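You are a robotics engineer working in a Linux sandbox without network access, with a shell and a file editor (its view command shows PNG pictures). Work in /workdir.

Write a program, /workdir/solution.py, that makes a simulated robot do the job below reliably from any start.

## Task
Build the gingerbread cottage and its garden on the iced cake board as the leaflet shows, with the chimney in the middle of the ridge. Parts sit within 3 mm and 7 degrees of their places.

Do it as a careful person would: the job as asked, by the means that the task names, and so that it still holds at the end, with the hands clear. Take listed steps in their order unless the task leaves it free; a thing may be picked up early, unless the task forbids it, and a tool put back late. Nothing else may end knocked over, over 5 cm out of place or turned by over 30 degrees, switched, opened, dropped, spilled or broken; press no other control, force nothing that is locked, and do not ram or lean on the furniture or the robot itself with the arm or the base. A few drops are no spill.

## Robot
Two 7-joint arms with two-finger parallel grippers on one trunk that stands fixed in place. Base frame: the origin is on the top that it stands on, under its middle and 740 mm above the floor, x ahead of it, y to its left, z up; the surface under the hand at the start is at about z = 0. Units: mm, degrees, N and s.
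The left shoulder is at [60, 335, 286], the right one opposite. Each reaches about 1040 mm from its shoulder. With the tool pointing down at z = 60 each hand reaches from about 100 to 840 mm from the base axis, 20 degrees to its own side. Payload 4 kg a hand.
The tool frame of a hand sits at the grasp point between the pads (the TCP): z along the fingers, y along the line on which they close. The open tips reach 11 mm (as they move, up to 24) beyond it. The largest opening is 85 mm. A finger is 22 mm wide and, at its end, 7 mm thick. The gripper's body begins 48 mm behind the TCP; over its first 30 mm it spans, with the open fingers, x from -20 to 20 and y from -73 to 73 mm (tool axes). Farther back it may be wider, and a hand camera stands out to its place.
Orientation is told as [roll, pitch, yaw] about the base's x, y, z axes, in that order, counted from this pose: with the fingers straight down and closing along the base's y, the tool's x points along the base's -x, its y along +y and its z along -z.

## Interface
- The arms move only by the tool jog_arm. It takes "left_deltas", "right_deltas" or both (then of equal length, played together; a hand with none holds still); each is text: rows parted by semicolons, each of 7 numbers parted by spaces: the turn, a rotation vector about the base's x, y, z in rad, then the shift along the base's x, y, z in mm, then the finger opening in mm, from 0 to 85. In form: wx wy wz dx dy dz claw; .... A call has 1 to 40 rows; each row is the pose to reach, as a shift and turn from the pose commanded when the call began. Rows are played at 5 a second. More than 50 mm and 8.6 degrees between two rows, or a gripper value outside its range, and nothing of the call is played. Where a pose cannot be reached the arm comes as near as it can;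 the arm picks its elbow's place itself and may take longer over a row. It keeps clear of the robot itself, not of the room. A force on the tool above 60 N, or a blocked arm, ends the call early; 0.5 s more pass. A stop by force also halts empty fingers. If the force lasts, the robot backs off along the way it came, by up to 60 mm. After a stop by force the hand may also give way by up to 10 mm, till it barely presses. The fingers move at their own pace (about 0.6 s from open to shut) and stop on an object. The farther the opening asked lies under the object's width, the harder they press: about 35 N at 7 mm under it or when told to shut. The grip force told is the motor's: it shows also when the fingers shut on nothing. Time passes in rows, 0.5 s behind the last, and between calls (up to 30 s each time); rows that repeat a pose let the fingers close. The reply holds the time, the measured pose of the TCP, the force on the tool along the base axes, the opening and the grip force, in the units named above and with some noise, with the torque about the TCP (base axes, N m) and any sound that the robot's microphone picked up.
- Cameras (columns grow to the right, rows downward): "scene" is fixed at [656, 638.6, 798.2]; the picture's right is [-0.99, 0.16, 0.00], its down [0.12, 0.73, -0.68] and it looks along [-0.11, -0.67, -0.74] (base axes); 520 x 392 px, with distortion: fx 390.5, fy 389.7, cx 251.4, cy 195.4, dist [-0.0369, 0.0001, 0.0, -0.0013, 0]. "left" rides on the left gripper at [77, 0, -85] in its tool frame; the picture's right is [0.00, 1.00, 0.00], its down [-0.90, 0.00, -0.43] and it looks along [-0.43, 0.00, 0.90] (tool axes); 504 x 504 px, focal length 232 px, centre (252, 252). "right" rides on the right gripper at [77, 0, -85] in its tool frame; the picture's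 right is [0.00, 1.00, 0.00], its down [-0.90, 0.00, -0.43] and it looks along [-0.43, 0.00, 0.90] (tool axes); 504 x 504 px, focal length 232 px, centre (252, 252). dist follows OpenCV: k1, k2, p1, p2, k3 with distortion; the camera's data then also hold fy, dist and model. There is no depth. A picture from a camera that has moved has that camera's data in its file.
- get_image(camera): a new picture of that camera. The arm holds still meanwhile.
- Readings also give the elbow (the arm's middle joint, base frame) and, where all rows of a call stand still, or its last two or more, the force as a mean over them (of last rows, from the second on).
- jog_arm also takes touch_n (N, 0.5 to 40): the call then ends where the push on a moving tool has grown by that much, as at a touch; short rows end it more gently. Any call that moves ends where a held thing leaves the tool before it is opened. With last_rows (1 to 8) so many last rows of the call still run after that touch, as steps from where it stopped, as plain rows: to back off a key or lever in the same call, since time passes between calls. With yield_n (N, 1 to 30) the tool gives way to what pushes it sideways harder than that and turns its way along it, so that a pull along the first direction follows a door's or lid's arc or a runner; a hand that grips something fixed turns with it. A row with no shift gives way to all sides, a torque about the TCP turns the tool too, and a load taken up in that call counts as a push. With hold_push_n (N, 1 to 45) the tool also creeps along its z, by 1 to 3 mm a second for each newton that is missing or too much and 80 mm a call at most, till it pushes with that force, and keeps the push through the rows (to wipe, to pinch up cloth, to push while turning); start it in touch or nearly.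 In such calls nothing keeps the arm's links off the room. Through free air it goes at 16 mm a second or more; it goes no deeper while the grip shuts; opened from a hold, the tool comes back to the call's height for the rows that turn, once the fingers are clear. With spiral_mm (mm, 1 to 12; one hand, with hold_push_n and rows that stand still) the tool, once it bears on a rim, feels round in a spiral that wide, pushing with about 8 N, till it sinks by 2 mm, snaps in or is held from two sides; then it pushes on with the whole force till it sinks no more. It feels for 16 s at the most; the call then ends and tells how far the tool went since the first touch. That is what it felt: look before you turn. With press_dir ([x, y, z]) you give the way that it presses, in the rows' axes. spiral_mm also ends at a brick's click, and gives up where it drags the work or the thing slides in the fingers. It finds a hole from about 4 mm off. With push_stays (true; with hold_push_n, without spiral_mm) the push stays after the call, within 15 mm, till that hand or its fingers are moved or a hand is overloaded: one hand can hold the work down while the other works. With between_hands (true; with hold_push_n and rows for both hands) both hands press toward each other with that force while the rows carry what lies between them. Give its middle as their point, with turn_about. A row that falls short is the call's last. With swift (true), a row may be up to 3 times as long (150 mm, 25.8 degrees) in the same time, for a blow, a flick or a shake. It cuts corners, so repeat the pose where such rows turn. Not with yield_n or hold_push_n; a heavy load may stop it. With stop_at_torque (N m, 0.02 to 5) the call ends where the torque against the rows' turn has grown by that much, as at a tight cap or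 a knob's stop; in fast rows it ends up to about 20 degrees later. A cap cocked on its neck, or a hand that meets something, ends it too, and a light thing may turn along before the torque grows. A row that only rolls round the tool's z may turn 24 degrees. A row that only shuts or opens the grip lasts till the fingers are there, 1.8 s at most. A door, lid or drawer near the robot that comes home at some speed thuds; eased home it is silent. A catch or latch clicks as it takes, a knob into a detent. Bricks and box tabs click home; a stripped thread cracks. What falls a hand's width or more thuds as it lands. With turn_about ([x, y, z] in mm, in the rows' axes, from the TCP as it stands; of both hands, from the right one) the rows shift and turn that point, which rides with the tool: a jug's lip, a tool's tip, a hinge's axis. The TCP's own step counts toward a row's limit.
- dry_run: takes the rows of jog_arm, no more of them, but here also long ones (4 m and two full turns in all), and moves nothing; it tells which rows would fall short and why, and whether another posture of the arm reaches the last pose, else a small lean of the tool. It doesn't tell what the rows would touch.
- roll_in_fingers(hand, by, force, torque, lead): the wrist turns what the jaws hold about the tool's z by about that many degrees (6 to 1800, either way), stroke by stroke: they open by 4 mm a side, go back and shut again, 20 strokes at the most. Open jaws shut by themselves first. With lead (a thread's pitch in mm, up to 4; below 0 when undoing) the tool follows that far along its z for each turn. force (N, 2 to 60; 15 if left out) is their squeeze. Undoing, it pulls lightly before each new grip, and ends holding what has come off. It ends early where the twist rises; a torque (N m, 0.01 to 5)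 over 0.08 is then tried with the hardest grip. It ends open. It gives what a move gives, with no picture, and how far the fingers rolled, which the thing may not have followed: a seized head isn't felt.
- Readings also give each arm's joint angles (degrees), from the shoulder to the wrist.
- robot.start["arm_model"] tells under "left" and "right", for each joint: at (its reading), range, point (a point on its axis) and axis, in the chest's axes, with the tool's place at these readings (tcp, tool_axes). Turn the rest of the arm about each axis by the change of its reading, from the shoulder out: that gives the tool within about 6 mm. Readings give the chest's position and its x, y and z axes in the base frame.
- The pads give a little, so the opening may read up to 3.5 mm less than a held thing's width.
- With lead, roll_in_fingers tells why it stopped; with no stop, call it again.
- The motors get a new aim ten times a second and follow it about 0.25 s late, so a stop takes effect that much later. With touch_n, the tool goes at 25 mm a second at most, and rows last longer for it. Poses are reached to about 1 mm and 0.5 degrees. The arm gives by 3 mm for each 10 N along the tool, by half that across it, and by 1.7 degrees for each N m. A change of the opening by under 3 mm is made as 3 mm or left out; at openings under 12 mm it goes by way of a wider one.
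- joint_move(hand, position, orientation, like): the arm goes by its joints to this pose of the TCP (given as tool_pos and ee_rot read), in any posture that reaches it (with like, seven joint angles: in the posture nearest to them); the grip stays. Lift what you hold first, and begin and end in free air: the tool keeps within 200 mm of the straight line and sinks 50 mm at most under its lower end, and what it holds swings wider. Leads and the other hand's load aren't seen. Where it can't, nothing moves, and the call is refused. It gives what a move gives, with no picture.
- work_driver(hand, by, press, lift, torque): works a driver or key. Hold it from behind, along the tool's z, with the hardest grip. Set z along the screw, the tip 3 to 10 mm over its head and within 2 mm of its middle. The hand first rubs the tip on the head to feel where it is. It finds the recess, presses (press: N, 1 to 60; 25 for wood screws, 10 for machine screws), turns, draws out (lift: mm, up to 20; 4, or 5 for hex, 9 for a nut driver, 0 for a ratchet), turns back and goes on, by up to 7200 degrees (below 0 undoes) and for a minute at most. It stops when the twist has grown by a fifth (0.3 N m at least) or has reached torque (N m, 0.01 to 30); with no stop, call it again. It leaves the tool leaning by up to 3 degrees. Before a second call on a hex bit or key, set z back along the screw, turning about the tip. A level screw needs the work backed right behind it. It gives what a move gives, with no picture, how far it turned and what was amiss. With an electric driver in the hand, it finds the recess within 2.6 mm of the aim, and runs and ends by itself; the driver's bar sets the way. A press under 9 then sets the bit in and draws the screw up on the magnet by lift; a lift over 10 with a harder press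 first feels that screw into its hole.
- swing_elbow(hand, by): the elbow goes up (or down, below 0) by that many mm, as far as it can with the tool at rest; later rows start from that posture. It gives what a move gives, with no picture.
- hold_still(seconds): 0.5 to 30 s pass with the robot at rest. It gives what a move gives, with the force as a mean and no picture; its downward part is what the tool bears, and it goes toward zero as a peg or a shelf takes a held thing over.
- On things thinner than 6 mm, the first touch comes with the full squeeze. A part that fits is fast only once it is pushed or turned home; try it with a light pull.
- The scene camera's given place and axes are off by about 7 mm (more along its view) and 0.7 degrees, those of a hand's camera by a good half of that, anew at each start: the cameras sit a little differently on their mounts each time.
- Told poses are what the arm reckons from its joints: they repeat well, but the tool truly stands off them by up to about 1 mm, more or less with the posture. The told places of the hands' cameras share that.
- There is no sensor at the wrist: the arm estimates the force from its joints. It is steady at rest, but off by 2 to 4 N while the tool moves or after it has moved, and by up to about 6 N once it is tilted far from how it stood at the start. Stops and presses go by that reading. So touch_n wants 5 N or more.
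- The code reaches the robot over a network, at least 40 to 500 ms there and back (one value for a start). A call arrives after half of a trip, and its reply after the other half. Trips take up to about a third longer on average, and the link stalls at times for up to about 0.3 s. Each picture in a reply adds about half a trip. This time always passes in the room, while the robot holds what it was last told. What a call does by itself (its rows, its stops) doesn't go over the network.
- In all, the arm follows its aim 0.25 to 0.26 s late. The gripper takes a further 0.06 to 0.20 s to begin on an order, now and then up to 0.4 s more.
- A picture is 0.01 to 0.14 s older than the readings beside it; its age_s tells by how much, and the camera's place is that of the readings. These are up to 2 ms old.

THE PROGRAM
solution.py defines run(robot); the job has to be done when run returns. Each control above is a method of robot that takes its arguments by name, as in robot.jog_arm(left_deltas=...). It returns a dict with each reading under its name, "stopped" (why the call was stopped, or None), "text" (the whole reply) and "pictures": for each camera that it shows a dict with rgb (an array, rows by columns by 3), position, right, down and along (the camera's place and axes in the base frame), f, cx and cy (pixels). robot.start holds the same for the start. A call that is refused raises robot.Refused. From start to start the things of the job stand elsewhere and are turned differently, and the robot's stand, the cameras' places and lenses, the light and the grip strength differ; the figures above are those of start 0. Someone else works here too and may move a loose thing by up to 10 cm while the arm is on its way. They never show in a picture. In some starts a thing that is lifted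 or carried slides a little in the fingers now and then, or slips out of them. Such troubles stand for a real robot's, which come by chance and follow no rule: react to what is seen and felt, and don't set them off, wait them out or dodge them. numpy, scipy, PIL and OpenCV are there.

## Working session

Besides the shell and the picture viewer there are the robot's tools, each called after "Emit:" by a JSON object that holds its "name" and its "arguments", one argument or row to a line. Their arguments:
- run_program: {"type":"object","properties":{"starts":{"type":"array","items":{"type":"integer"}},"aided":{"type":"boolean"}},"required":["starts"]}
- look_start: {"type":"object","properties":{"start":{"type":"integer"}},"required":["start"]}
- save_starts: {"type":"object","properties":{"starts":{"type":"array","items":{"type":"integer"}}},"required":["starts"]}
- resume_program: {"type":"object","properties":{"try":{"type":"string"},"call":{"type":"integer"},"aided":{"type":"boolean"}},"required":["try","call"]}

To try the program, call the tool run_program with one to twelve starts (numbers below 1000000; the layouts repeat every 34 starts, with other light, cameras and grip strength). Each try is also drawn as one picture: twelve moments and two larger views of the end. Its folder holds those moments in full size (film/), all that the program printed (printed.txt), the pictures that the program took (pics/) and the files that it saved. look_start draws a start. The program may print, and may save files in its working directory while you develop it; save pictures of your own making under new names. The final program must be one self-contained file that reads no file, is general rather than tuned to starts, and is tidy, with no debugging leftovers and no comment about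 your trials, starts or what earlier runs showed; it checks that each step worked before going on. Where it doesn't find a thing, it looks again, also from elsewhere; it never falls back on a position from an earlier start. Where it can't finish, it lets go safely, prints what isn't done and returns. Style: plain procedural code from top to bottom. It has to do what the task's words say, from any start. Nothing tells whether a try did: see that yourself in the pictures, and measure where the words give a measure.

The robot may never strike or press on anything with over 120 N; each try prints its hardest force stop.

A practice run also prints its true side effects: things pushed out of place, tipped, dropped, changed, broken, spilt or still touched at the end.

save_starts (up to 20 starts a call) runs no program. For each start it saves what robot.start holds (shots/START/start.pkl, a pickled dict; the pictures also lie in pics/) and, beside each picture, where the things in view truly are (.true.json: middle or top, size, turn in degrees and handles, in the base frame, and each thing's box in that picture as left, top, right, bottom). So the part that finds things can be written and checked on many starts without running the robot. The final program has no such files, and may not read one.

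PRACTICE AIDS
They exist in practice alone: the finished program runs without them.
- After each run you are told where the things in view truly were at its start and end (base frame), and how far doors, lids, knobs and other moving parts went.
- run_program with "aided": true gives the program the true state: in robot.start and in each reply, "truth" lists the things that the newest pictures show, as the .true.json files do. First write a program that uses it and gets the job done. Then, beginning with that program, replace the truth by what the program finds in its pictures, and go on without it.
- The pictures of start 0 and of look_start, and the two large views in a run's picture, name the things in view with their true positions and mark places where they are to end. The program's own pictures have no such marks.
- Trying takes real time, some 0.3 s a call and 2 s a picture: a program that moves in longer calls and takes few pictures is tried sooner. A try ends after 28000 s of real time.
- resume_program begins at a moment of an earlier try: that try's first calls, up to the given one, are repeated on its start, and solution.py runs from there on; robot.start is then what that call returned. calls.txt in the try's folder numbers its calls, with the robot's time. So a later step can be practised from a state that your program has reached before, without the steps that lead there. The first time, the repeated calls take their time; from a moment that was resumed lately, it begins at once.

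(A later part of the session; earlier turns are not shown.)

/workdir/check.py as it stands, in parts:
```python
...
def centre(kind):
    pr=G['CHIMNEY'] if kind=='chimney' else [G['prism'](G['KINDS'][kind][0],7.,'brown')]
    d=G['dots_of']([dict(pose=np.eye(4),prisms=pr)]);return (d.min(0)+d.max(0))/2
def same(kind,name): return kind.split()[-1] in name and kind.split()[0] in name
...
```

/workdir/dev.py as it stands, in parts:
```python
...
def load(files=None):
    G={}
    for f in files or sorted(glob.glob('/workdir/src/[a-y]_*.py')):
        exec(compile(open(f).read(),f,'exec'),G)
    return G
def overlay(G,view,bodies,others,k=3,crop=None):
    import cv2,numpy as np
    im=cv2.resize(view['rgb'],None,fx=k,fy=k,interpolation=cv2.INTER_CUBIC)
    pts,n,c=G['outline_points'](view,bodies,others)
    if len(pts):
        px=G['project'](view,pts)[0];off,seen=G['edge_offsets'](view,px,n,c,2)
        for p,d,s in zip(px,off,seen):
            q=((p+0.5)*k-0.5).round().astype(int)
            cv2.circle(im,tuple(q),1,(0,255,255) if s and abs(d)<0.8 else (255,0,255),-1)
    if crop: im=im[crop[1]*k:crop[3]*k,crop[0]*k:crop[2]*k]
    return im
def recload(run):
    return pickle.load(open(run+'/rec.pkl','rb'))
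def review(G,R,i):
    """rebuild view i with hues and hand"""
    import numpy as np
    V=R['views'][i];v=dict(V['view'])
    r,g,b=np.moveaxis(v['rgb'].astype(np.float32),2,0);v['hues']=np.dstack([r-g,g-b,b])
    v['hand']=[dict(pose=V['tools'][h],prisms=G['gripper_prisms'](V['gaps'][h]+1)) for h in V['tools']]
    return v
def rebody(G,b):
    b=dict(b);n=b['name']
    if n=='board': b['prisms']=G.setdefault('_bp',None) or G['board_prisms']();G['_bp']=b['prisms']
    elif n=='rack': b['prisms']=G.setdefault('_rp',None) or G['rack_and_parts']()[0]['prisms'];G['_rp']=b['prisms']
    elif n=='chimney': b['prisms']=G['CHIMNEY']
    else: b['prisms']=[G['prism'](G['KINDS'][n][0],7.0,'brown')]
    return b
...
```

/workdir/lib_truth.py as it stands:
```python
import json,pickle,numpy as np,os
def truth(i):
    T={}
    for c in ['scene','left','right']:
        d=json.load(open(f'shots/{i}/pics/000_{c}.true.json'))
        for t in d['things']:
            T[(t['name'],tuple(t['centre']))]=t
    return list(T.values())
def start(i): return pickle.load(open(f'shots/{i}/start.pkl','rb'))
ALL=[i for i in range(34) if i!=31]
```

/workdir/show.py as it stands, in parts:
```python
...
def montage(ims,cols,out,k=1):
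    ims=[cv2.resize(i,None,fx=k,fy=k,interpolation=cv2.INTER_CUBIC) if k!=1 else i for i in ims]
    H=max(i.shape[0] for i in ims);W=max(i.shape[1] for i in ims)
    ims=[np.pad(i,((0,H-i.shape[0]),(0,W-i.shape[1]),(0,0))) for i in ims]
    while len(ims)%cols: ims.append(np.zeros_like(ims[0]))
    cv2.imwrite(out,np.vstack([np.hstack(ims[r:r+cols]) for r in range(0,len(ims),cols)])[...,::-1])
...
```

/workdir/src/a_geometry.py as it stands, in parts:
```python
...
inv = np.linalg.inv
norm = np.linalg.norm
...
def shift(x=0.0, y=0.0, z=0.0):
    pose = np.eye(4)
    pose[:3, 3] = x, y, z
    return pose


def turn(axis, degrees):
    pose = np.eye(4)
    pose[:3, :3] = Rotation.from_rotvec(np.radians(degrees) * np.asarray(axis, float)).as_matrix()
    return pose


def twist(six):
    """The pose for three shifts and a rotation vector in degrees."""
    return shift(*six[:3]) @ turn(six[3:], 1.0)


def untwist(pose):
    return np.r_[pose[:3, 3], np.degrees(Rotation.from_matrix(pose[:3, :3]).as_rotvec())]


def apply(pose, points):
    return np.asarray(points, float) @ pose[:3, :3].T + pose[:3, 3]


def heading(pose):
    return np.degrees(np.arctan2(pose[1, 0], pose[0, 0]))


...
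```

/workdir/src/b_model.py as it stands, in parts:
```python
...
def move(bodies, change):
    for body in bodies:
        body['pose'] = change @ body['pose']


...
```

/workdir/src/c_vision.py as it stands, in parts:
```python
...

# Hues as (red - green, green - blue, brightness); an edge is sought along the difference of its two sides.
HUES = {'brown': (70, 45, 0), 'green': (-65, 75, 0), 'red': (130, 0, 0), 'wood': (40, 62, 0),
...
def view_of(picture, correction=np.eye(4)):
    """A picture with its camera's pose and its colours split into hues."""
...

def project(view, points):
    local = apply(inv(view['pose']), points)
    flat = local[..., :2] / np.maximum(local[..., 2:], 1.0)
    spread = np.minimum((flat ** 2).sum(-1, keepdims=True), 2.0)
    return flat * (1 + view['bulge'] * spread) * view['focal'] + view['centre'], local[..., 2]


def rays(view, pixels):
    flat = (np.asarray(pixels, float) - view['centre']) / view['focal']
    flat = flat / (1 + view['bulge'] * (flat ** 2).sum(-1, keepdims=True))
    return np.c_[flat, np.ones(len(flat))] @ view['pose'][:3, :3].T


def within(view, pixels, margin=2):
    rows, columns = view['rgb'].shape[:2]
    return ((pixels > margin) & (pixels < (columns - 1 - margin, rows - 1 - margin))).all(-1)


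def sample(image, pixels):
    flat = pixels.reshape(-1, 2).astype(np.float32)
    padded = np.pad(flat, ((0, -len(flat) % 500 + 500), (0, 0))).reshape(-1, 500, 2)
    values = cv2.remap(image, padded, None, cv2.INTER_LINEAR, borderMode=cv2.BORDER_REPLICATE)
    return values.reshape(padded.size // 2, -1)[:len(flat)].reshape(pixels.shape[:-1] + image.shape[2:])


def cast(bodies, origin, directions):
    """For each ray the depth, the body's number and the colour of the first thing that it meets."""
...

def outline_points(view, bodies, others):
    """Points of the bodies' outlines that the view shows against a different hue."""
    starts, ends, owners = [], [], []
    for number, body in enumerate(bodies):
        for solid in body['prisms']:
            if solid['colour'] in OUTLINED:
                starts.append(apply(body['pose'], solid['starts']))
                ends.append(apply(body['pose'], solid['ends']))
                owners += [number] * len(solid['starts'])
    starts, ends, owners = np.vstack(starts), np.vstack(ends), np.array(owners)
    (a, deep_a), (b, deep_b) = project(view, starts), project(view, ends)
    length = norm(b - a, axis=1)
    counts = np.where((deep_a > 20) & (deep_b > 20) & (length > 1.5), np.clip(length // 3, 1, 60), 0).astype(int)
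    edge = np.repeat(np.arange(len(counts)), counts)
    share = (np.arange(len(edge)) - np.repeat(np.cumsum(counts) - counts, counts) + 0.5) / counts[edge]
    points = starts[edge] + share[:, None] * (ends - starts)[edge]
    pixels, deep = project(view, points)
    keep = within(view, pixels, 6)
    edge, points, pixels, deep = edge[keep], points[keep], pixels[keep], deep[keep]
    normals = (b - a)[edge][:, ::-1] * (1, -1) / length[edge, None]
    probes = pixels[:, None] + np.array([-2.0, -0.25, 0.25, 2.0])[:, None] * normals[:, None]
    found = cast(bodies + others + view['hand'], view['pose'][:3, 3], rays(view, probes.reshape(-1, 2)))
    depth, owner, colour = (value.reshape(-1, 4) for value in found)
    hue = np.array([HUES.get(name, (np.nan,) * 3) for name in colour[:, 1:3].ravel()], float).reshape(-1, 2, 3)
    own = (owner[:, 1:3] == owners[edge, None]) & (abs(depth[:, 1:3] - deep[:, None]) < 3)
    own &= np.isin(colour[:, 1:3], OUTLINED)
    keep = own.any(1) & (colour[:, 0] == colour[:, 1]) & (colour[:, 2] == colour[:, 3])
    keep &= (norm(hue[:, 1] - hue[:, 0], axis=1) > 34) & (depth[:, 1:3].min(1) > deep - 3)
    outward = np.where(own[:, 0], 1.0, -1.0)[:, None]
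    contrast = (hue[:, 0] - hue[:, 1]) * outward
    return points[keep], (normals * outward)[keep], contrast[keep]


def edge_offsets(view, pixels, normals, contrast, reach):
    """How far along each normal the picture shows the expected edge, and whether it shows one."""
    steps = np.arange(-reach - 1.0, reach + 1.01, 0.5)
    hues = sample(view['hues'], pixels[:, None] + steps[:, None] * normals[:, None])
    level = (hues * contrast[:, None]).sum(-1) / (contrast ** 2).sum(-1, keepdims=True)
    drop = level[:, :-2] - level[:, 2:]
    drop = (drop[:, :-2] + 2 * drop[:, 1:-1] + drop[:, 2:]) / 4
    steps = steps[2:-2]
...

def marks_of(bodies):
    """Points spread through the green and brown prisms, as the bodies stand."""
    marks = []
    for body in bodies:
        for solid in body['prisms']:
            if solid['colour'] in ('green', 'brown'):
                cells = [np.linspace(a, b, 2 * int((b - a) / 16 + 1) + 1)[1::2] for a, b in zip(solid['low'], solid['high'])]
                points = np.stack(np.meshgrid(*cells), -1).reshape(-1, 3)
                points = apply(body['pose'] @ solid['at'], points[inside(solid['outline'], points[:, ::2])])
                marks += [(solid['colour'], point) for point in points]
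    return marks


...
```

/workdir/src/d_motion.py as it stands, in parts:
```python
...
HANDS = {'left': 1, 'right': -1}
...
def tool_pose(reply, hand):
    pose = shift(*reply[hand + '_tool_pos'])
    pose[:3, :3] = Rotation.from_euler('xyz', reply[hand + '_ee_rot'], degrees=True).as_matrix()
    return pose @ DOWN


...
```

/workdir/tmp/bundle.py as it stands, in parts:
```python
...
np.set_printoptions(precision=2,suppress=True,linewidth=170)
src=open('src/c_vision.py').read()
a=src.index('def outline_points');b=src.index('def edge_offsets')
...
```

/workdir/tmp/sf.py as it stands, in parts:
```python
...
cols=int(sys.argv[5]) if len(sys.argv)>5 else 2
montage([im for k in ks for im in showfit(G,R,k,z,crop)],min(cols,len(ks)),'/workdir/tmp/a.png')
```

```bash
cd /workdir && cat > tmp/t2.py <<'EOF'
import sys;sys.path.insert(0,'/workdir')
from dev import *
from check import centre,same
G=load();globals().update(G);np.set_printoptions(precision=2,suppress=True,linewidth=200)
S=pickle.load(open('runs/009_start2/shots.pkl','rb'))
M0={}
for s in S:
    if s['cam'] in HANDS:
        h=s['cam'];T=tool_pose(s['st'],h);M=inv(T)@view_of(s['pic'])['told'];M0.setdefault(h,M)
        print(h,s['tag'],T[:3,3].round(),round(heading(T)),untwist(M@inv(M0[h])))
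R=recload('runs/013_start5')
for i in (11,12,16,17,21,22,31,32):
    V=R['views'][i]
    j=i if any(b.get('on') in HANDS for b in V['bodies']) else i+1
    k=[n for n,b in enumerate(R['views'][j]['bodies']) if b.get('on') in HANDS][0];b=V['bodies'][k]
    c=apply(b['pose'],centre(b['kind']));t=min([t for t in V['truth'] if same(b['kind'],t['name'])],key=lambda t:norm(t['centre']-c))
    print(i,b['kind'],c,t['centre'],V['tools'][V['cam']][:3,3])
EOF
python3 tmp/t2.py | tail -34
```

```text
right board [507. -63. 110.] -60 [-0.57 -1.44  0.47  0.01 -0.07 -0.01]
right board [507. -63. 110.] 30 [-0.08 -1.31  0.1  -0.03 -0.03 -0.05]
right board [506. -63. 110.] 120 [-0.19 -0.12  0.82 -0.06  0.04 -0.04]
right board [ 567. -123.   70.] 90 [ 0.16 -0.37  0.41 -0.    0.02 -0.05]
right board [ 457. -123.   69.] 90 [ 0.18 -0.45  0.   -0.05  0.   -0.05]
right board [458. -34. 166.] 90 [ 0.15 -0.76  0.55 -0.04  0.01 -0.07]
right board [468. -33. 166.] 90 [ 0.15 -0.21  0.44  0.01 -0.05 -0.07]
right board [479. -34. 166.] 74 [ 0.2  -0.32  0.32 -0.04 -0.04 -0.1 ]
right board [478. -32. 167.] 26 [ 0.07 -1.33  0.19  0.02 -0.05 -0.08]
right board [ 457. -102.   70.] -90 [-0.86 -1.24  0.5   0.01  0.   -0.04]
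right board [ 567. -104.   69.] -90 [-0.83 -1.21  0.18 -0.04 -0.04 -0.  ]
right rack [ 384. -309.  170.] 90 [ 0.2  -0.41  0.66  0.05 -0.05 -0.01]
right rack [ 514. -307.  130.] 91 [ 0.22 -0.43  0.21 -0.    0.03 -0.03]
right rack [ 579. -337.  135.] 91 [ 0.15 -0.49  0.44 -0.09 -0.04 -0.08]
right rack [ 644. -311.  110.] 91 [ 0.29 -0.88  0.55 -0.04 -0.   -0.02]
right rack [ 514. -308.  160.] 0 [-0.21 -1.26 -0.08 -0.   -0.06 -0.06]
right rack [ 625. -331.  141.] 1 [-0.29 -1.48  0.34  0.   -0.02 -0.03]
right rack [ 579. -337.  135.] -89 [-1.14 -1.45  0.43 -0.03 -0.05 -0.04]
right rack [ 449. -309.  160.] -89 [-0.97 -1.66  0.36 -0.02 -0.08 -0.01]
left chim [661. 314. 104.] -150 [ 0.71  0.6   0.4  -0.04  0.05  0.03]
left chim [659. 314. 104.] -60 [ 0.28  0.14 -0.02 -0.01 -0.02  0.04]
left chim [660. 314. 104.] 30 [ 0.48 -1.42  0.17  0.01  0.   -0.01]
left chim [660. 313. 104.] 100 [ 1.27 -0.65  0.37  0.07  0.06  0.02]
left chim [661. 315. 104.] -35 [-0.42 -0.75 -0.29  0.01 -0.01 -0.01]
left chim [660. 314.  51.] -35 [-0.38 -0.82 -0.43 -0.01  0.01 -0.  ]
left chim [660. 314.  52.] -35 [-0.3  -0.55  0.14  0.09  0.03  0.04]
11 wall [ 505.61 -247.36   36.97] [505.0, -250.0, 38.0] [ 540.25 -245.17  130.61]
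12 wall [ 504.6  -246.33   36.72] [505.0, -250.0, 38.0] [ 504.7  -246.57   67.3 ]
16 wall [504.15 242.28  38.34] [505.0, 240.0, 38.0] [468.97 243.57 132.64]
17 wall [503.44 242.42  37.56] [504.0, 240.0, 38.0] [503.45 242.34  68.53]
21 door gable [ 371.78 -248.41   66.52] [375.0, -250.0, 66.0] [ 338.66 -247.79  188.7 ]
22 door gable [ 376.96 -247.81   65.22] [375.0, -250.0, 66.0] [ 376.76 -247.98  117.59]
31 roof slab [438.5  241.06  51.94] [440.0, 240.0, 53.0] [403.09 242.56 161.25]
32 roof slab [438.54 242.48  52.84] [439.0, 240.0, 53.0] [438.38 242.35 102.44]
```

```bash
cd /workdir && cat > tmp/sv.py <<'EOF'
import sys;sys.path.insert(0,'/workdir')
from dev import *;from show import montage
import cv2
R=recload(sys.argv[1]);ks=eval(sys.argv[2]);z=float(sys.argv[3]);c=eval(sys.argv[4]);cols=int(sys.argv[5])
ims=[]
for k in ks:
    im=cv2.resize(R['views'][k]['view']['rgb'][c[1]:c[3],c[0]:c[2]],None,fx=z,fy=z,interpolation=cv2.INTER_CUBIC)
    cv2.putText(im,str(k),(4,16),0,0.6,(255,0,255),2);ims.append(im)
montage(ims,cols,'/workdir/tmp/a.png')
EOF
python3 tmp/sv.py runs/013_start3 "[17,18,19,23,24,33,34,47,48,52,53,57,58,62,63,71,72,73,76,77,78]" 2.2 "(192,130,312,370)" 7
```

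```text
(no output)
```

View /workdir/tmp/a.png

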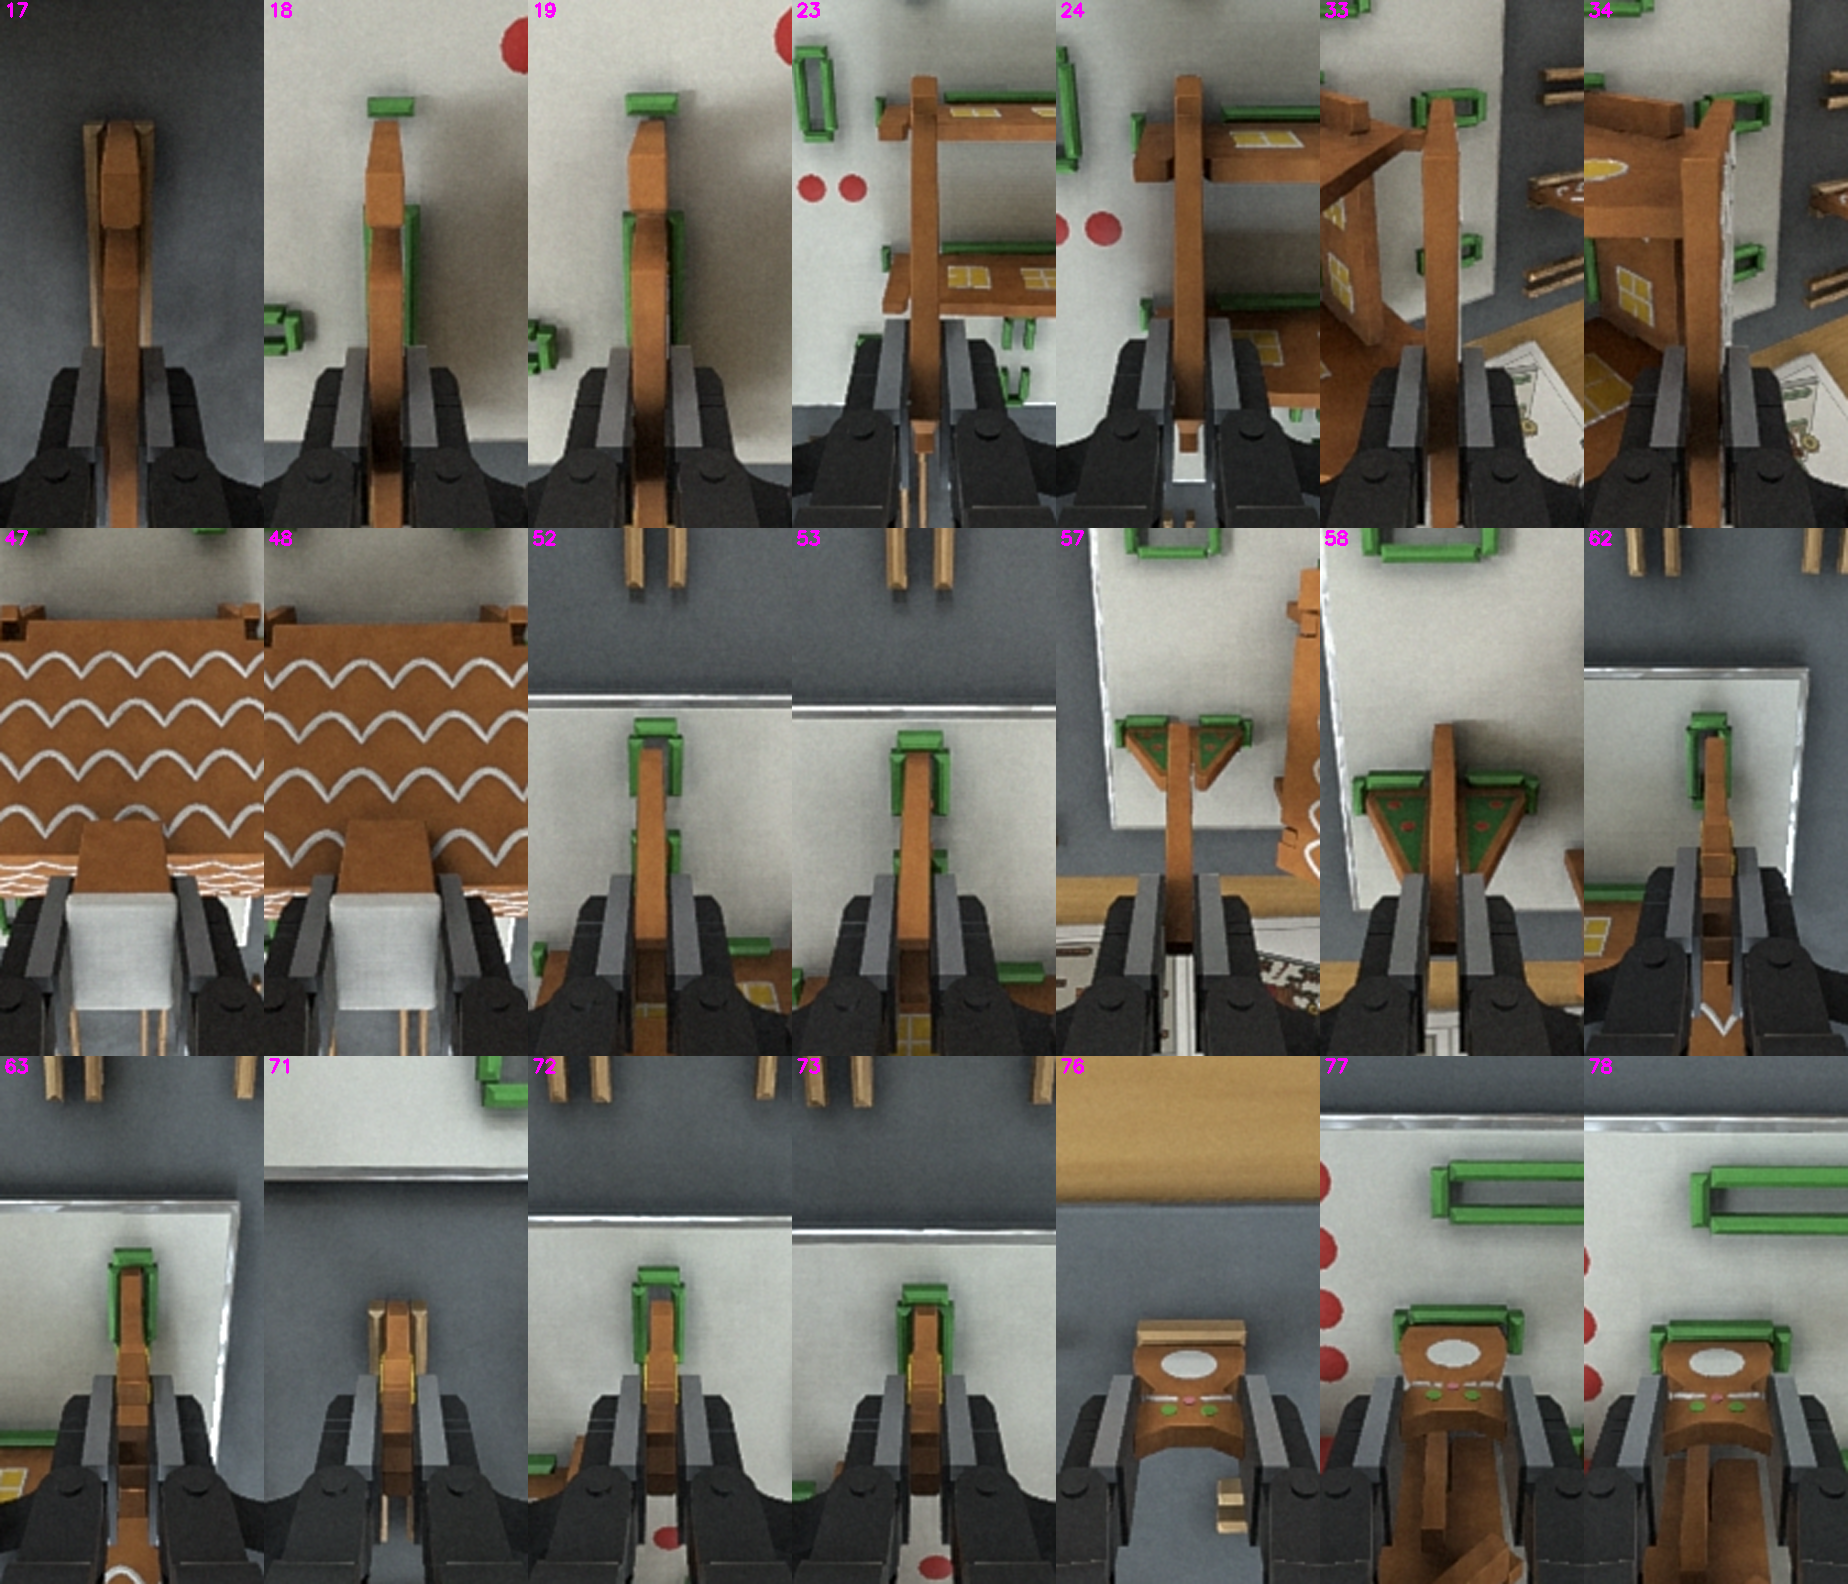

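```bash
cd /workdir && python3 - <<'EOF'
s=open('src/c_vision.py').read()
a=s.index('# Hues as');b=s.index('def project(')
s=s[:a]+'''# Hues as (red - green, green - blue, blue). An edge is sought along the difference of its two sides' hues,
# or, where they are alike, as a step in the shading.
HUES = {'brown': (70, 45, 0), 'green': (-65, 75, 0), 'red': (130, 0, 0), 'wood': (40, 62, 0),
        'rail': (38, 40, 0), 'icing': (0, 0, 0), 'mat': (0, 0, 0), 'snow': (0, 0, 110)}
OUTLINED = ('brown', 'green', 'red', 'snow', 'rail')


def view_of(picture, correction=np.eye(4)):
    """A picture with its camera's pose, and its colours split into hues and shading."""
    pose = shift(*picture['position'])
    pose[:3, :3] = Rotation.from_matrix(np.array([picture[k] for k in ('right', 'down', 'along')]).T).as_matrix()
    red, green, blue = np.moveaxis(picture['rgb'].astype(np.float32), 2, 0)
    return dict(told=pose, pose=pose @ correction, rgb=picture['rgb'], hands=[],
                hues=np.dstack([red - green, green - blue, blue, 2 * np.log(red + 20)]),
                focal=np.array([picture['f'], picture.get('fy', picture['f'])]),
                centre=np.array([picture['cx'], picture['cy']]), bulge=picture.get('dist', [0.0])[0])


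'''+s[b:]
a=s.index('def outline_points(');b=s.index('def marks_of(')
s=s[:a]+'''def outline_points(view, bodies, others):
    """Points on the edges that the view shows of the bodies, with their normals and what changes across them."""
    solids = [(number, body['pose'], solid) for number, body in enumerate(bodies)
              for solid in body['prisms'] if solid['colour'] in OUTLINED]
    starts, ends = (np.vstack([apply(pose, solid[key]) for _, pose, solid in solids]) for key in ('starts', 'ends'))
    owners = np.concatenate([[number] * len(solid['starts']) for number, _, solid in solids])
    (a, deep_a), (b, deep_b) = project(view, starts), project(view, ends)
    length = norm(b - a, axis=1)
    counts = np.where((deep_a > 20) & (deep_b > 20) & (length > 1.5), 1.7 * np.sqrt(length) - 1, 0).astype(int)
    edge = np.repeat(np.arange(len(counts)), counts)
    share = (np.arange(len(edge)) - np.repeat(np.cumsum(counts) - counts, counts) + 1.0) / (counts[edge] + 1)
    points = starts[edge] + share[:, None] * (ends - starts)[edge]
    pixels, deep = project(view, points)
    keep = within(view, pixels, 6)
    edge, points, pixels, deep = edge[keep], points[keep], pixels[keep], deep[keep]
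    normals = (b - a)[edge][:, ::-1] * (1, -1) / length[edge, None]
    probes = pixels[:, None] + np.array([-2.0, -0.2, 0.2, 2.0])[:, None] * normals[:, None]
    found = cast(bodies + others + view['hands'], view['pose'][:3, 3], rays(view, probes.reshape(-1, 2)))
    depth, owner, colour = (value.reshape(-1, 4) for value in found)
    hue = np.array([HUES.get(name, (np.nan,) * 3) for name in colour.ravel()], float).reshape(-1, 4, 3)
    own = (owner[:, 1:3] == owners[edge, None]) & (abs(depth[:, 1:3] - deep[:, None]) < 3) & np.isin(colour[:, 1:3], OUTLINED)
    shown = own.any(1) & (depth[:, 1:3].min(1) > deep - 3)
    outward = np.where(own[:, :1], 1.0, -1.0)
    contrast = (hue[:, 1] - hue[:, 2]) * outward
    beside = abs(((hue[:, ::3] - hue[:, 1:3]) * contrast[:, None]).sum(2)).max(1)
    coloured = (norm(contrast, axis=1) > 34) & (beside < 0.3 * (contrast ** 2).sum(1))
    shaded = np.isin(colour, ('brown', 'rail')).all(1) & (len(bodies) == 1 and 'kind' in bodies[0])
    contrast = np.c_[contrast * coloured[:, None], ~coloured]
    keep = shown & (coloured | shaded)
    return points[keep], (normals * outward)[keep], contrast[keep]


def steps_at(view, pixels, normals, contrast, width):
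    """How much of the expected edge the picture shows within a width round each pixel."""
    inner, outer = (sample(view['hues'], pixels + side * width / 2 * normals) for side in (-1, 1))
    step = ((inner - outer) * contrast).sum(-1) / (contrast ** 2).sum(-1)
    return np.where(contrast[..., 3] > 0, abs(step), step)


def edge_offsets(view, pixels, normals, contrast, reach):
    """How far along each normal the picture shows the expected edge, and whether it shows one."""
    offsets = np.arange(-reach, reach + 0.01, 0.5)
    step = steps_at(view, pixels + offsets[:, None, None] * normals, normals, contrast, 1.5).T
    peak = (step[:, 1:-1] >= step[:, :-2]) & (step[:, 1:-1] > step[:, 2:])
    best = 1 + (peak * step[:, 1:-1] * np.exp(-0.5 * (offsets[1:-1] / reach) ** 2)).argmax(1)
    rows = np.arange(len(best))
    before, top, after = step[rows, best - 1], step[rows, best], step[rows, best + 1]
    fine = np.clip((after - before) / (4 * top - 2 * before - 2 * after + 1e-9), -0.5, 0.5)
    return offsets[best] + 0.5 * fine, peak[rows, best - 1] & (top > 0.14)


def slopes(view, frame, points, normals):
    """How the points move along their normals, in pixels, with each of the frame's six motions."""
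    local, pixels = apply(inv(frame), points), project(view, points)[0]
    return np.transpose([((project(view, apply(frame @ twist(step), local))[0] - pixels) * normals).sum(1) / 0.01
                         for step in 0.01 * np.eye(6)])


def fit(view, bodies, others, frame, slack, reaches=(4, 2.5, 2)):
    """The change of pose that lays the bodies' edges on the picture's, and the share of the outline that then matches.

    slack holds the expected errors along and about the frame's axes."""
    change, moved, slack = np.eye(4), np.zeros(7), np.r_[slack, 0.3]
    for reach in reaches:
        points, normals, contrast = outline_points(view, [dict(body, pose=change @ body['pose']) for body in bodies], others)
        if len(points) < 8:
            return np.eye(4), 0.0
        pixels, deep = project(view, points)
        coloured, blur = contrast[:, 3] == 0, np.hypot(0.7, 0.35 * view['focal'][0] / deep)
        misses, seen = edge_offsets(view, pixels, normals, contrast, reach)
        rows, misses = np.c_[slopes(view, change @ frame, points, normals), coloured] / blur[:, None], misses / blur
        moved[6], step = 0.0, np.zeros(7)
        for width in np.geomspace(reach, max(reach / 4, 0.6), 6):
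            weights = seen * np.where(coloured, 1.0, 0.6) / (1 + ((misses - rows @ step) / width) ** 2) ** 2
            step = np.linalg.solve((rows.T * weights) @ rows + np.diag(slack ** -2.0), (rows.T * weights) @ misses - moved / slack ** 2)
        moved += step
        change = change @ frame @ twist(step[:6]) @ inv(frame)
    counted = np.where(coloured, 1.0, 0.2)
    return change, counted @ (seen & (abs(misses - rows @ step) < 1.1)) / counted.sum()


def scan(view, part, others, frame, span):
    """The slide and turn in the frame's xz plane that suit the picture best, and by how many edge points they do better."""
    points, normals, contrast = outline_points(view, [part], others)
    if len(points) < 8:
        return np.eye(4), 0.0
    local, line = apply(inv(frame), points), np.linspace(-span, span, 21)
    slides = np.stack(np.meshgrid(line, 0, line), -1).reshape(-1, 3)
    scores = []
    for angle in line:
        pixels = project(view, apply(frame, apply(turn(Y, angle), local) + slides[:, None]))[0]
        shown = np.clip(steps_at(view, pixels, normals, contrast, 2.5) / 0.3 - 0.3, 0, 1) @ np.where(contrast[:, 3] > 0, 0.6, 1.0)
        scores.append(shown - 0.3 * np.hypot(norm(slides, axis=1), angle))
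    scores = np.array(scores)
    angle, slide = np.unravel_index(scores.argmax(), scores.shape)
    return frame @ shift(*slides[slide]) @ turn(Y, line[angle]) @ inv(frame), scores.max() - scores[10, len(slides) // 2]


'''+s[b:]
open('src/c_vision.py','w').write(s)
s=open('dev.py').read()
s=s.replace("v['hues']=np.dstack([r-g,g-b,b])","v['hues']=np.dstack([r-g,g-b,b,2*np.log(r+20)])").replace("v['hand']=[","v['hands']=[")
s=s.replace("for p,d,s in zip(px,off,seen):","for p,d,s,cc in zip(px,off,seen,c):").replace("(0,255,255) if s and abs(d)<0.8 else (255,0,255)","((0,255,0) if cc[3] else (0,255,255)) if s and abs(d)<0.9 else ((255,255,0) if cc[3] else (255,0,255))")
open('dev.py','w').write(s)
EOF
cat > tmp/t_held.py <<'EOF'
import sys;sys.path.insert(0,'/workdir')
from dev import *;from show import montage
G=load();globals().update(G);np.set_printoptions(precision=1,suppress=True,linewidth=200)
def cases(run):
    R=recload(run);n=0
    for i,V in enumerate(R['views']):
        B=[rebody(G,b) for b in V['bodies']];H=[b for b in B if b.get('on') in HANDS]
        n=n+1 if H else 0
        if not H: continue
        v=review(G,R,i);p=H[0];grp=[b for b in B if b['name']=='board' or b.get('on')=='board']
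        if n>1:
            c,m=fit(v,grp,[b for b in B if not any(b is g for g in grp)],grp[0]['pose'],(3,3,.8,.25,.25,1),(5,3,2,2));move(grp,c)
        else: m=0
        yield i,n,v,p,[b for b in B if b is not p],V['tools'][p['on']]@shift(z=10),m
if __name__=='__main__':
  ims=[]
  for run in sys.argv[1:]:
    for i,n,v,p,O,fr,bm in cases(run):
        t=time.time();p0=p['pose']
        c,m=fit(v,[p],O,fr,(.5,.7,.5,2,.4,.7),(6,4,2.5,2));move([p],c)
        c2,g=scan(v,p,O,fr,10)
        print(i,n,p['kind'][:9],'b%.2f m%.2f'%(bm,m),untwist(inv(fr)@c@fr),'scan %.1f'%g,untwist(inv(fr)@c2@fr)[[0,2,4]] if g>0 else '')
        if n==2: ims.append(overlay(G,v,[p],O,3,(202,130,302,370)))
  montage(ims[:14],7,'tmp/a.png')
EOF
time python3 tmp/t_held.py runs/013_start3
```

```text
12 1 wall b0.00 m0.87 [0.3 1.  0.  0.6 0.2 0.4] scan 0.0 
13 2 wall b0.85 m0.92 [0.3 1.1 0.1 0.5 0.1 0.3] scan 0.0 
14 3 wall b0.86 m0.85 [ 0.1 -0.2  0.1 -1.4  0.1 -0. ] scan 0.0 
17 1 wall b0.00 m0.86 [ 0.3  0.3 -0.   0.9  0.  -0.1] scan 0.0 
18 2 wall b0.81 m0.97 [0.4 0.2 0.  0.5 0.  0.1] scan 0.0 
19 3 wall b0.85 m0.85 [ 0.  -0.1 -0.1 -0.1  0.1 -0. ] scan 7.6 [ 2.  1. -3.]
22 1 door gabl b0.00 m0.85 [-0.   0.3  0.4 -1.2 -0.  -0.1] scan 1.8 [-1.  2.  0.]
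23 2 door gabl b0.89 m0.98 [ 0.   1.   0.3  0.1 -0.   0.1] scan 0.0 
24 3 door gabl b0.78 m0.98 [ 0.2  0.1  0.3 -0.3  0.1 -0.2] scan 0.5 [-1.  1.  1.]
27 1 window ga b0.00 m0.76 [ 0.4  0.2 -0.   0.3  0.  -0.1] scan 0.0 
28 2 window ga b0.75 m0.92 [ 0.5  0.1  0.   0.4  0.1 -0.1] scan 0.0 
29 3 window ga b0.69 m0.99 [ 0.   0.3  0.   0.4 -0.4 -0.1] scan 0.0 
32 1 roof slab b0.00 m0.82 [ 0.6  0.3  0.1  0.1 -0.  -0.2] scan 0.3 [ 1. -3. -0.]
33 2 roof slab b0.83 m0.97 [ 0.3  0.4  0.1  0.6  0.2 -0.1] scan 0.0 
34 3 roof slab b0.67 m0.72 [-0.3 -0.3 -0.1 -3.4 -0.1  0.4] scan 0.0 
37 1 roof slab b0.00 m0.76 [ 0.4  0.4  0.  -0.1  0.3  0.3] scan 0.3 [ 7.  0. -5.]
38 2 roof slab b0.73 m0.93 [0.3 1.  0.1 0.6 0.3 0.5] scan 0.0 [ 0.  1. -0.]
39 3 roof slab b0.75 m0.86 [ 0.2 -0.   0.1 -0.3  0.2 -0. ] scan 0.4 [ 0. -1. -0.]
46 1 chimney b0.00 m0.76 [ 0.9  0.1  0.6  0.3 -0.1 -0. ] scan 2.6 [-0.  1. -0.]
47 2 chimney b0.72 m0.60 [1.  0.1 0.6 0.4 0.  0. ] scan 8.5 [-1.  2.  0.]
48 3 chimney b0.70 m0.99 [-0.  -0.   0.2  0.2  0.2  0. ] scan 0.0 
51 1 lower tre b0.00 m0.38 [ 0.3  0.4  0.3 -1.1 -0.   0.1] scan 0.0 
52 2 lower tre b0.82 m0.92 [0.6 0.3 0.5 0.6 0.  0. ] scan 0.0 
53 3 lower tre b0.87 m0.92 [ 0.2  0.1  0.1 -0.7  0.1  0. ] scan 0.1 [-1.  1. -1.]
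56 1 upper tre b0.00 m0.22 [-0.   0.1 -0.  -0.9  0.   0. ] scan 2.1 [1. 0. 1.]
57 2 upper tre b0.78 m0.77 [ 0.   0.2 -0.1  0.7  0.2 -0. ] scan 0.0 
58 3 upper tre b0.82 m0.79 [-0.2  0.  -0.1  0.2 -0.1 -0. ] scan 0.0 
61 1 tall sunf b0.00 m0.72 [0.4 0.8 0.3 0.2 0.2 0.1] scan 1.1 [-2.  3.  1.]
62 2 tall sunf b0.72 m0.78 [0.4 0.8 0.2 0.3 0.2 0.2] scan 0.2 [-2.  3.  1.]
63 3 tall sunf b0.77 m0.92 [0.3 0.3 0.1 0.3 0.3 0.1] scan 1.6 [ 1. -1. -1.]
66 1 short sun b0.00 m0.81 [ 0.8  0.6  0.5 -0.   0.   0.2] scan 0.6 [-2.  3.  1.]
67 2 short sun b0.74 m0.94 [ 0.8  0.9  0.4  0.3 -0.   0.3] scan 0.9 [-1.  2.  1.]
68 3 short sun b0.74 m0.63 [ 0.2  0.   0.  -1.   0.2 -0. ] scan 1.2 [ 2. -3. -1.]
71 1 short sun b0.00 m0.69 [-0.9  0.5 -0.5 -1.4 -0.1  0.1] scan 1.7 [-3.  4.  1.]
72 2 short sun b0.62 m0.79 [-0.9  1.  -0.6 -0.7 -0.1  0.3] scan 1.2 [-1.  1.  1.]
73 3 short sun b0.59 m0.69 [-0.8  1.  -0.6 -0.7  0.   0.3] scan 1.6 [-2.  2. -0.]
76 1 cat b0.00 m0.79 [-0.   0.7 -0.1 -0.8  0.  -0.1] scan 0.0 
77 2 cat b0.90 m0.19 [ 0.4  0.2  0.2 -1.6  0.   0. ] scan 20.5 [1. 4. 0.]
78 3 cat b0.89 m0.49 [ 0.3  0.6  0.2 -1.2  0.1 -0.1] scan 0.6 [ 1. -1. -1.]
real	0m13.122s
user	0m12.561s
sys	0m0.285s
```

View /workdir/tmp/a.png

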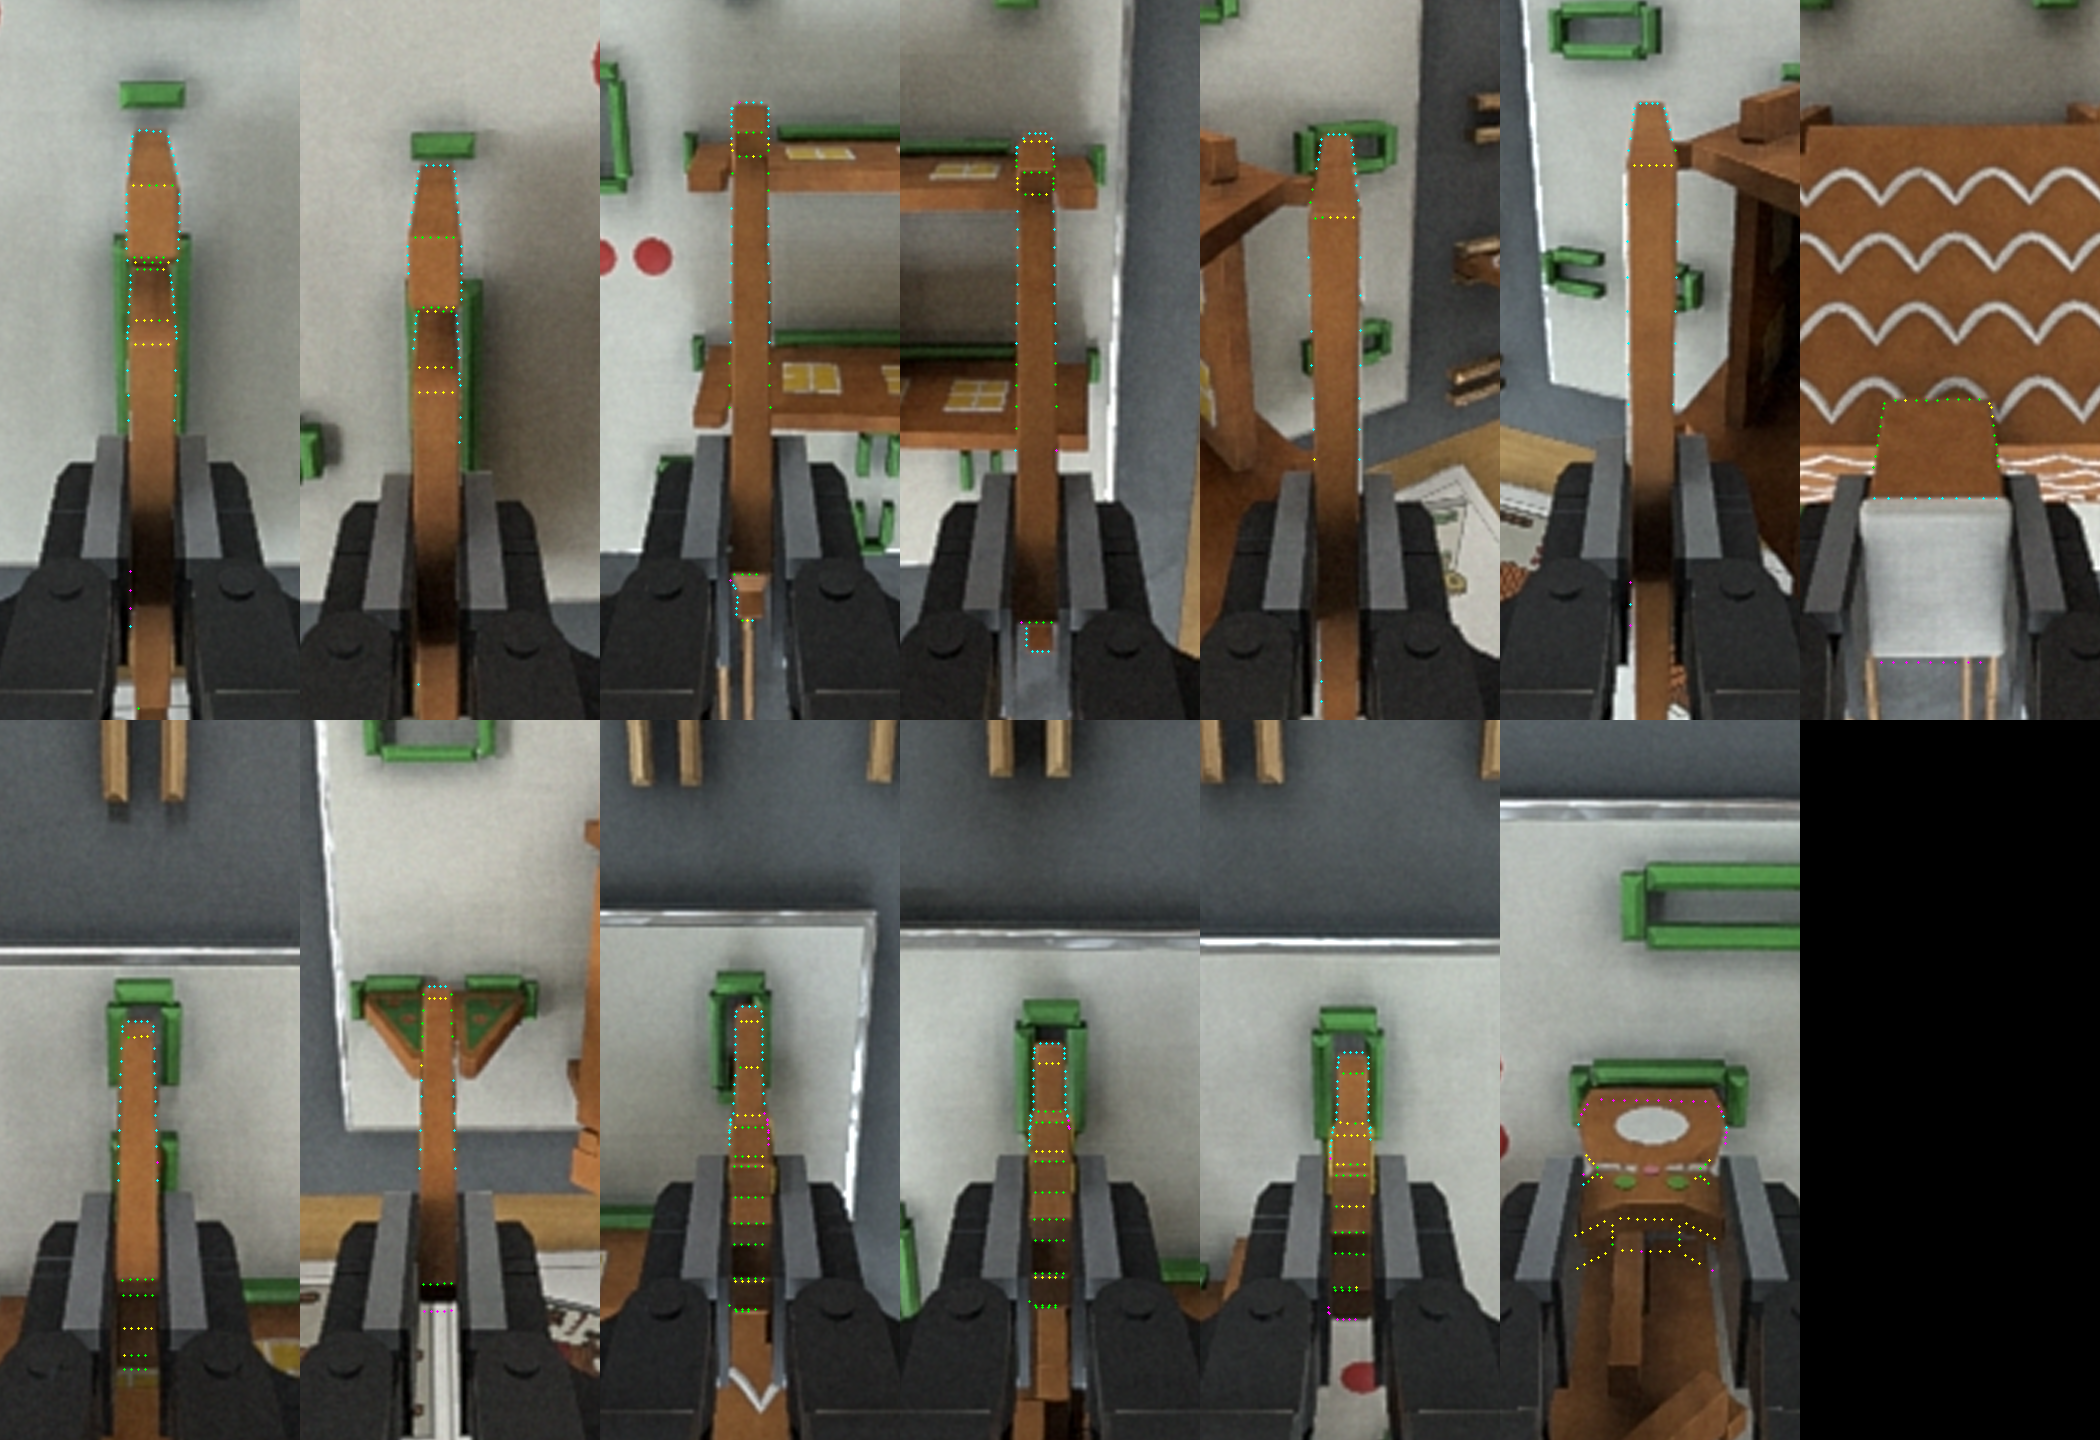

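```bash
cd /workdir && cat > tmp/t_slide.py <<'EOF'
import sys;sys.path.insert(0,'/workdir');sys.path.insert(0,'/workdir/tmp')
from t_held import *
import collections
rng=np.random.default_rng(0);S=collections.defaultdict(list);G0=collections.defaultdict(list)
def est(v,p,O,fr):
    p=dict(p)
    c,m=fit(v,[p],O,fr,(.7,.7,.7,2,.4,.7),(6,4,2.5,2));move([p],c)
    c2,g=scan(v,p,O,fr,10)
    if g>3.5:
        move([p],c2);c,m=fit(v,[p],O,fr,(1.5,.7,1.5,2,1.5,.7),(3,2.5,2));move([p],c)
    return p,g,m
for run in sys.argv[1:]:
    for i,n,v,p,O,fr,bm in cases(run):
        if n!=2: continue
        p,g,m=est(v,p,O,fr);G0[p['kind']].append((round(g,1),round(m,2)))
        for k in range(3):
            d=rng.uniform(-1,1,3)*(6,7,6);q=dict(p,pose=fr@shift(d[0],0,d[1])@turn(Y,d[2])@inv(fr)@p['pose'])
            r,g,m=est(v,q,O,fr)
            S[p['kind']].append(np.r_[untwist(inv(p['pose'])@q['pose'])[[0,2,4]],untwist(inv(p['pose'])@r['pose'])[[0,2,4]],g,m])
for k,a in S.items():
    a=np.array(a);al=(a[:,6]>3.5)|(a[:,7]<0.6)
    print('%-16s alarm %d/%d'%(k,al.sum(),len(a)),'err med',np.median(abs(a[:,3:6]),0),'max',abs(a[:,3:6]).max(0),'| missed err max',abs(a[~al,3:6]).max(0) if (~al).any() else '', '| clean',[x for x in G0[k] if x[0]>2.5 or x[1]<0.7])
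EOF
time python3 tmp/t_slide.py runs/013_start0 runs/013_start4 runs/013_start7 runs/013_start10
```

```text
wall             alarm 20/24 err med [0.1 0.3 0.2] max [6.1 6.7 4.2] | missed err max [6.1 4.5 4.2] | clean []
door gable       alarm 12/12 err med [0.1 0.5 0.1] max [1.3 5.5 0.6] | missed err max  | clean []
window gable     alarm 9/12 err med [0.7 1.2 0.5] max [6.1 3.6 4.4] | missed err max [4.6 1.8 4.3] | clean []
roof slab        alarm 11/24 err med [0.6 2.8 1.6] max [10.   6.6  5.5] | missed err max [10.   6.6  5.5] | clean []
chimney          alarm 11/15 err med [0.6 1.1 0.6] max [4.8 2.1 3.7] | missed err max [4.8 2.1 3.7] | clean [(np.float64(2.8), np.float64(0.9)), (np.float64(7.5), np.float64(1.0)), (np.float64(3.7), np.float64(0.77)), (np.float64(7.5), np.float64(0.96))]
lower tree half  alarm 8/12 err med [0.5 1.8 1.4] max [6.9 5.8 5.4] | missed err max [6.9 5.8 5.4] | clean []
upper tree half  alarm 6/12 err med [0.7 2.5 1. ] max [11.1  6.3  5.2] | missed err max [11.1  6.3  5.2] | clean []
tall sunflower   alarm 11/12 err med [0.4 1.8 0.4] max [6.3 4.  1.7] | missed err max [0.5 1.4 0.4] | clean []
short sunflower  alarm 20/24 err med [0.6 1.  0.5] max [5.  5.8 5.8] | missed err max [5.  5.4 5.8] | clean [(np.float64(4.0), np.float64(0.48))]
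cat              alarm 11/12 err med [0.  1.3 0.2] max [0.4 3.  0.9] | missed err max [0.  2.6 0.3] | clean [(np.float64(2.5), np.float64(0.57)), (np.float64(0.0), np.float64(0.68))]
fence            alarm 12/15 err med [0.2 0.7 0.7] max [5.2 3.1 5. ] | missed err max [5.2 3.1 5. ] | clean []
real	1m5.846s
user	1m4.424s
sys	0m0.490s
```

```bash
cd /workdir && python3 - <<'EOF'
from lib_truth import *
from dev import *
G=load();globals().update(G)
out=[]
for i in ALL:
    T=truth(i);g=[t for t in T if 'gable' in t['name']];c=[t for t in T if 'chim' in t['name']]
    if len(g)<2 or not c: out.append((i,'?'));continue
    d=[t for t in g if 'door' in t['name']][0];w=[t for t in g if 'window' in t['name']][0]
    v=np.subtract(w['centre'],d['centre']);R=shift(*(np.add(w['centre'],d['centre'])/2)[:2])@turn(Z,np.degrees(np.arctan2(v[1],v[0]))-90)
    out.append((i,apply(inv(R),c[0]['centre']).round().astype(int).tolist(),[int(x) for x in c[0]['centre'][:2]]))
print(out)
EOF
python3 tmp/sv.py runs/013_start7 "[41,42,43,45]" 0.9 "(0,0,504,504)" 4; cp tmp/a.png tmp/b.png; python3 tmp/sv.py runs/013_start5 "[41,42,43,45]" 0.9 "(0,0,504,504)" 4; python3 -c "
import cv2,numpy as np
cv2.imwrite('tmp/a.png',np.vstack([cv2.imread('tmp/b.png'),cv2.imread('tmp/a.png')]))"
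```

```text
[(0, [303, 279, 29], [674, 322]), (1, [129, 136, 29], [502, 75]), (2, [282, 375, 29], [660, 314]), (3, [227, 375, 29], [564, 339]), (4, [262, 406, 29], [646, 542]), (5, [287, 398, 29], [662, 393]), (6, [279, 324, 29], [666, 367]), (7, [333, 49, 16], [704, 84]), (8, [-76, 248, 16], [498, 338]), (9, [-73, 277, 16], [297, 221]), (10, [294, 54, 29], [676, 91]), (11, [293, 210, 29], [688, 206]), (12, [279, 131, 29], [653, 154]), (13, [334, 323, 16], [653, 322]), (14, [291, 398, 29], [677, 436]), (15, [336, 229, 16], [708, 342]), (16, [305, 468, 16], [686, 454]), (17, [334, 176, 16], [704, 289]), (18, [291, 375, 29], [680, 337]), (19, [296, 352, 29], [671, 297]), (20, [332, 357, 16], [707, 402]), (21, [287, 406, 29], [670, 321]), (22, [232, 395, 29], [619, 387]), (23, [264, 404, 29], [651, 422]), (24, [221, 450, 16], [614, 396]), (25, [281, 64, 29], [649, -4]), (26, [296, 134, 29], [684, 157]), (27, [287, 39, 29], [668, 57]), (28, [302, 448, 16], [680, 394]), (29, [224, 178, 29], [641, 80]), (30, [340, 212, 15], [708, 155]), (32, [232, 381, 29], [609, 311]), (33, [297, 178, 29], [626, 206])]
```

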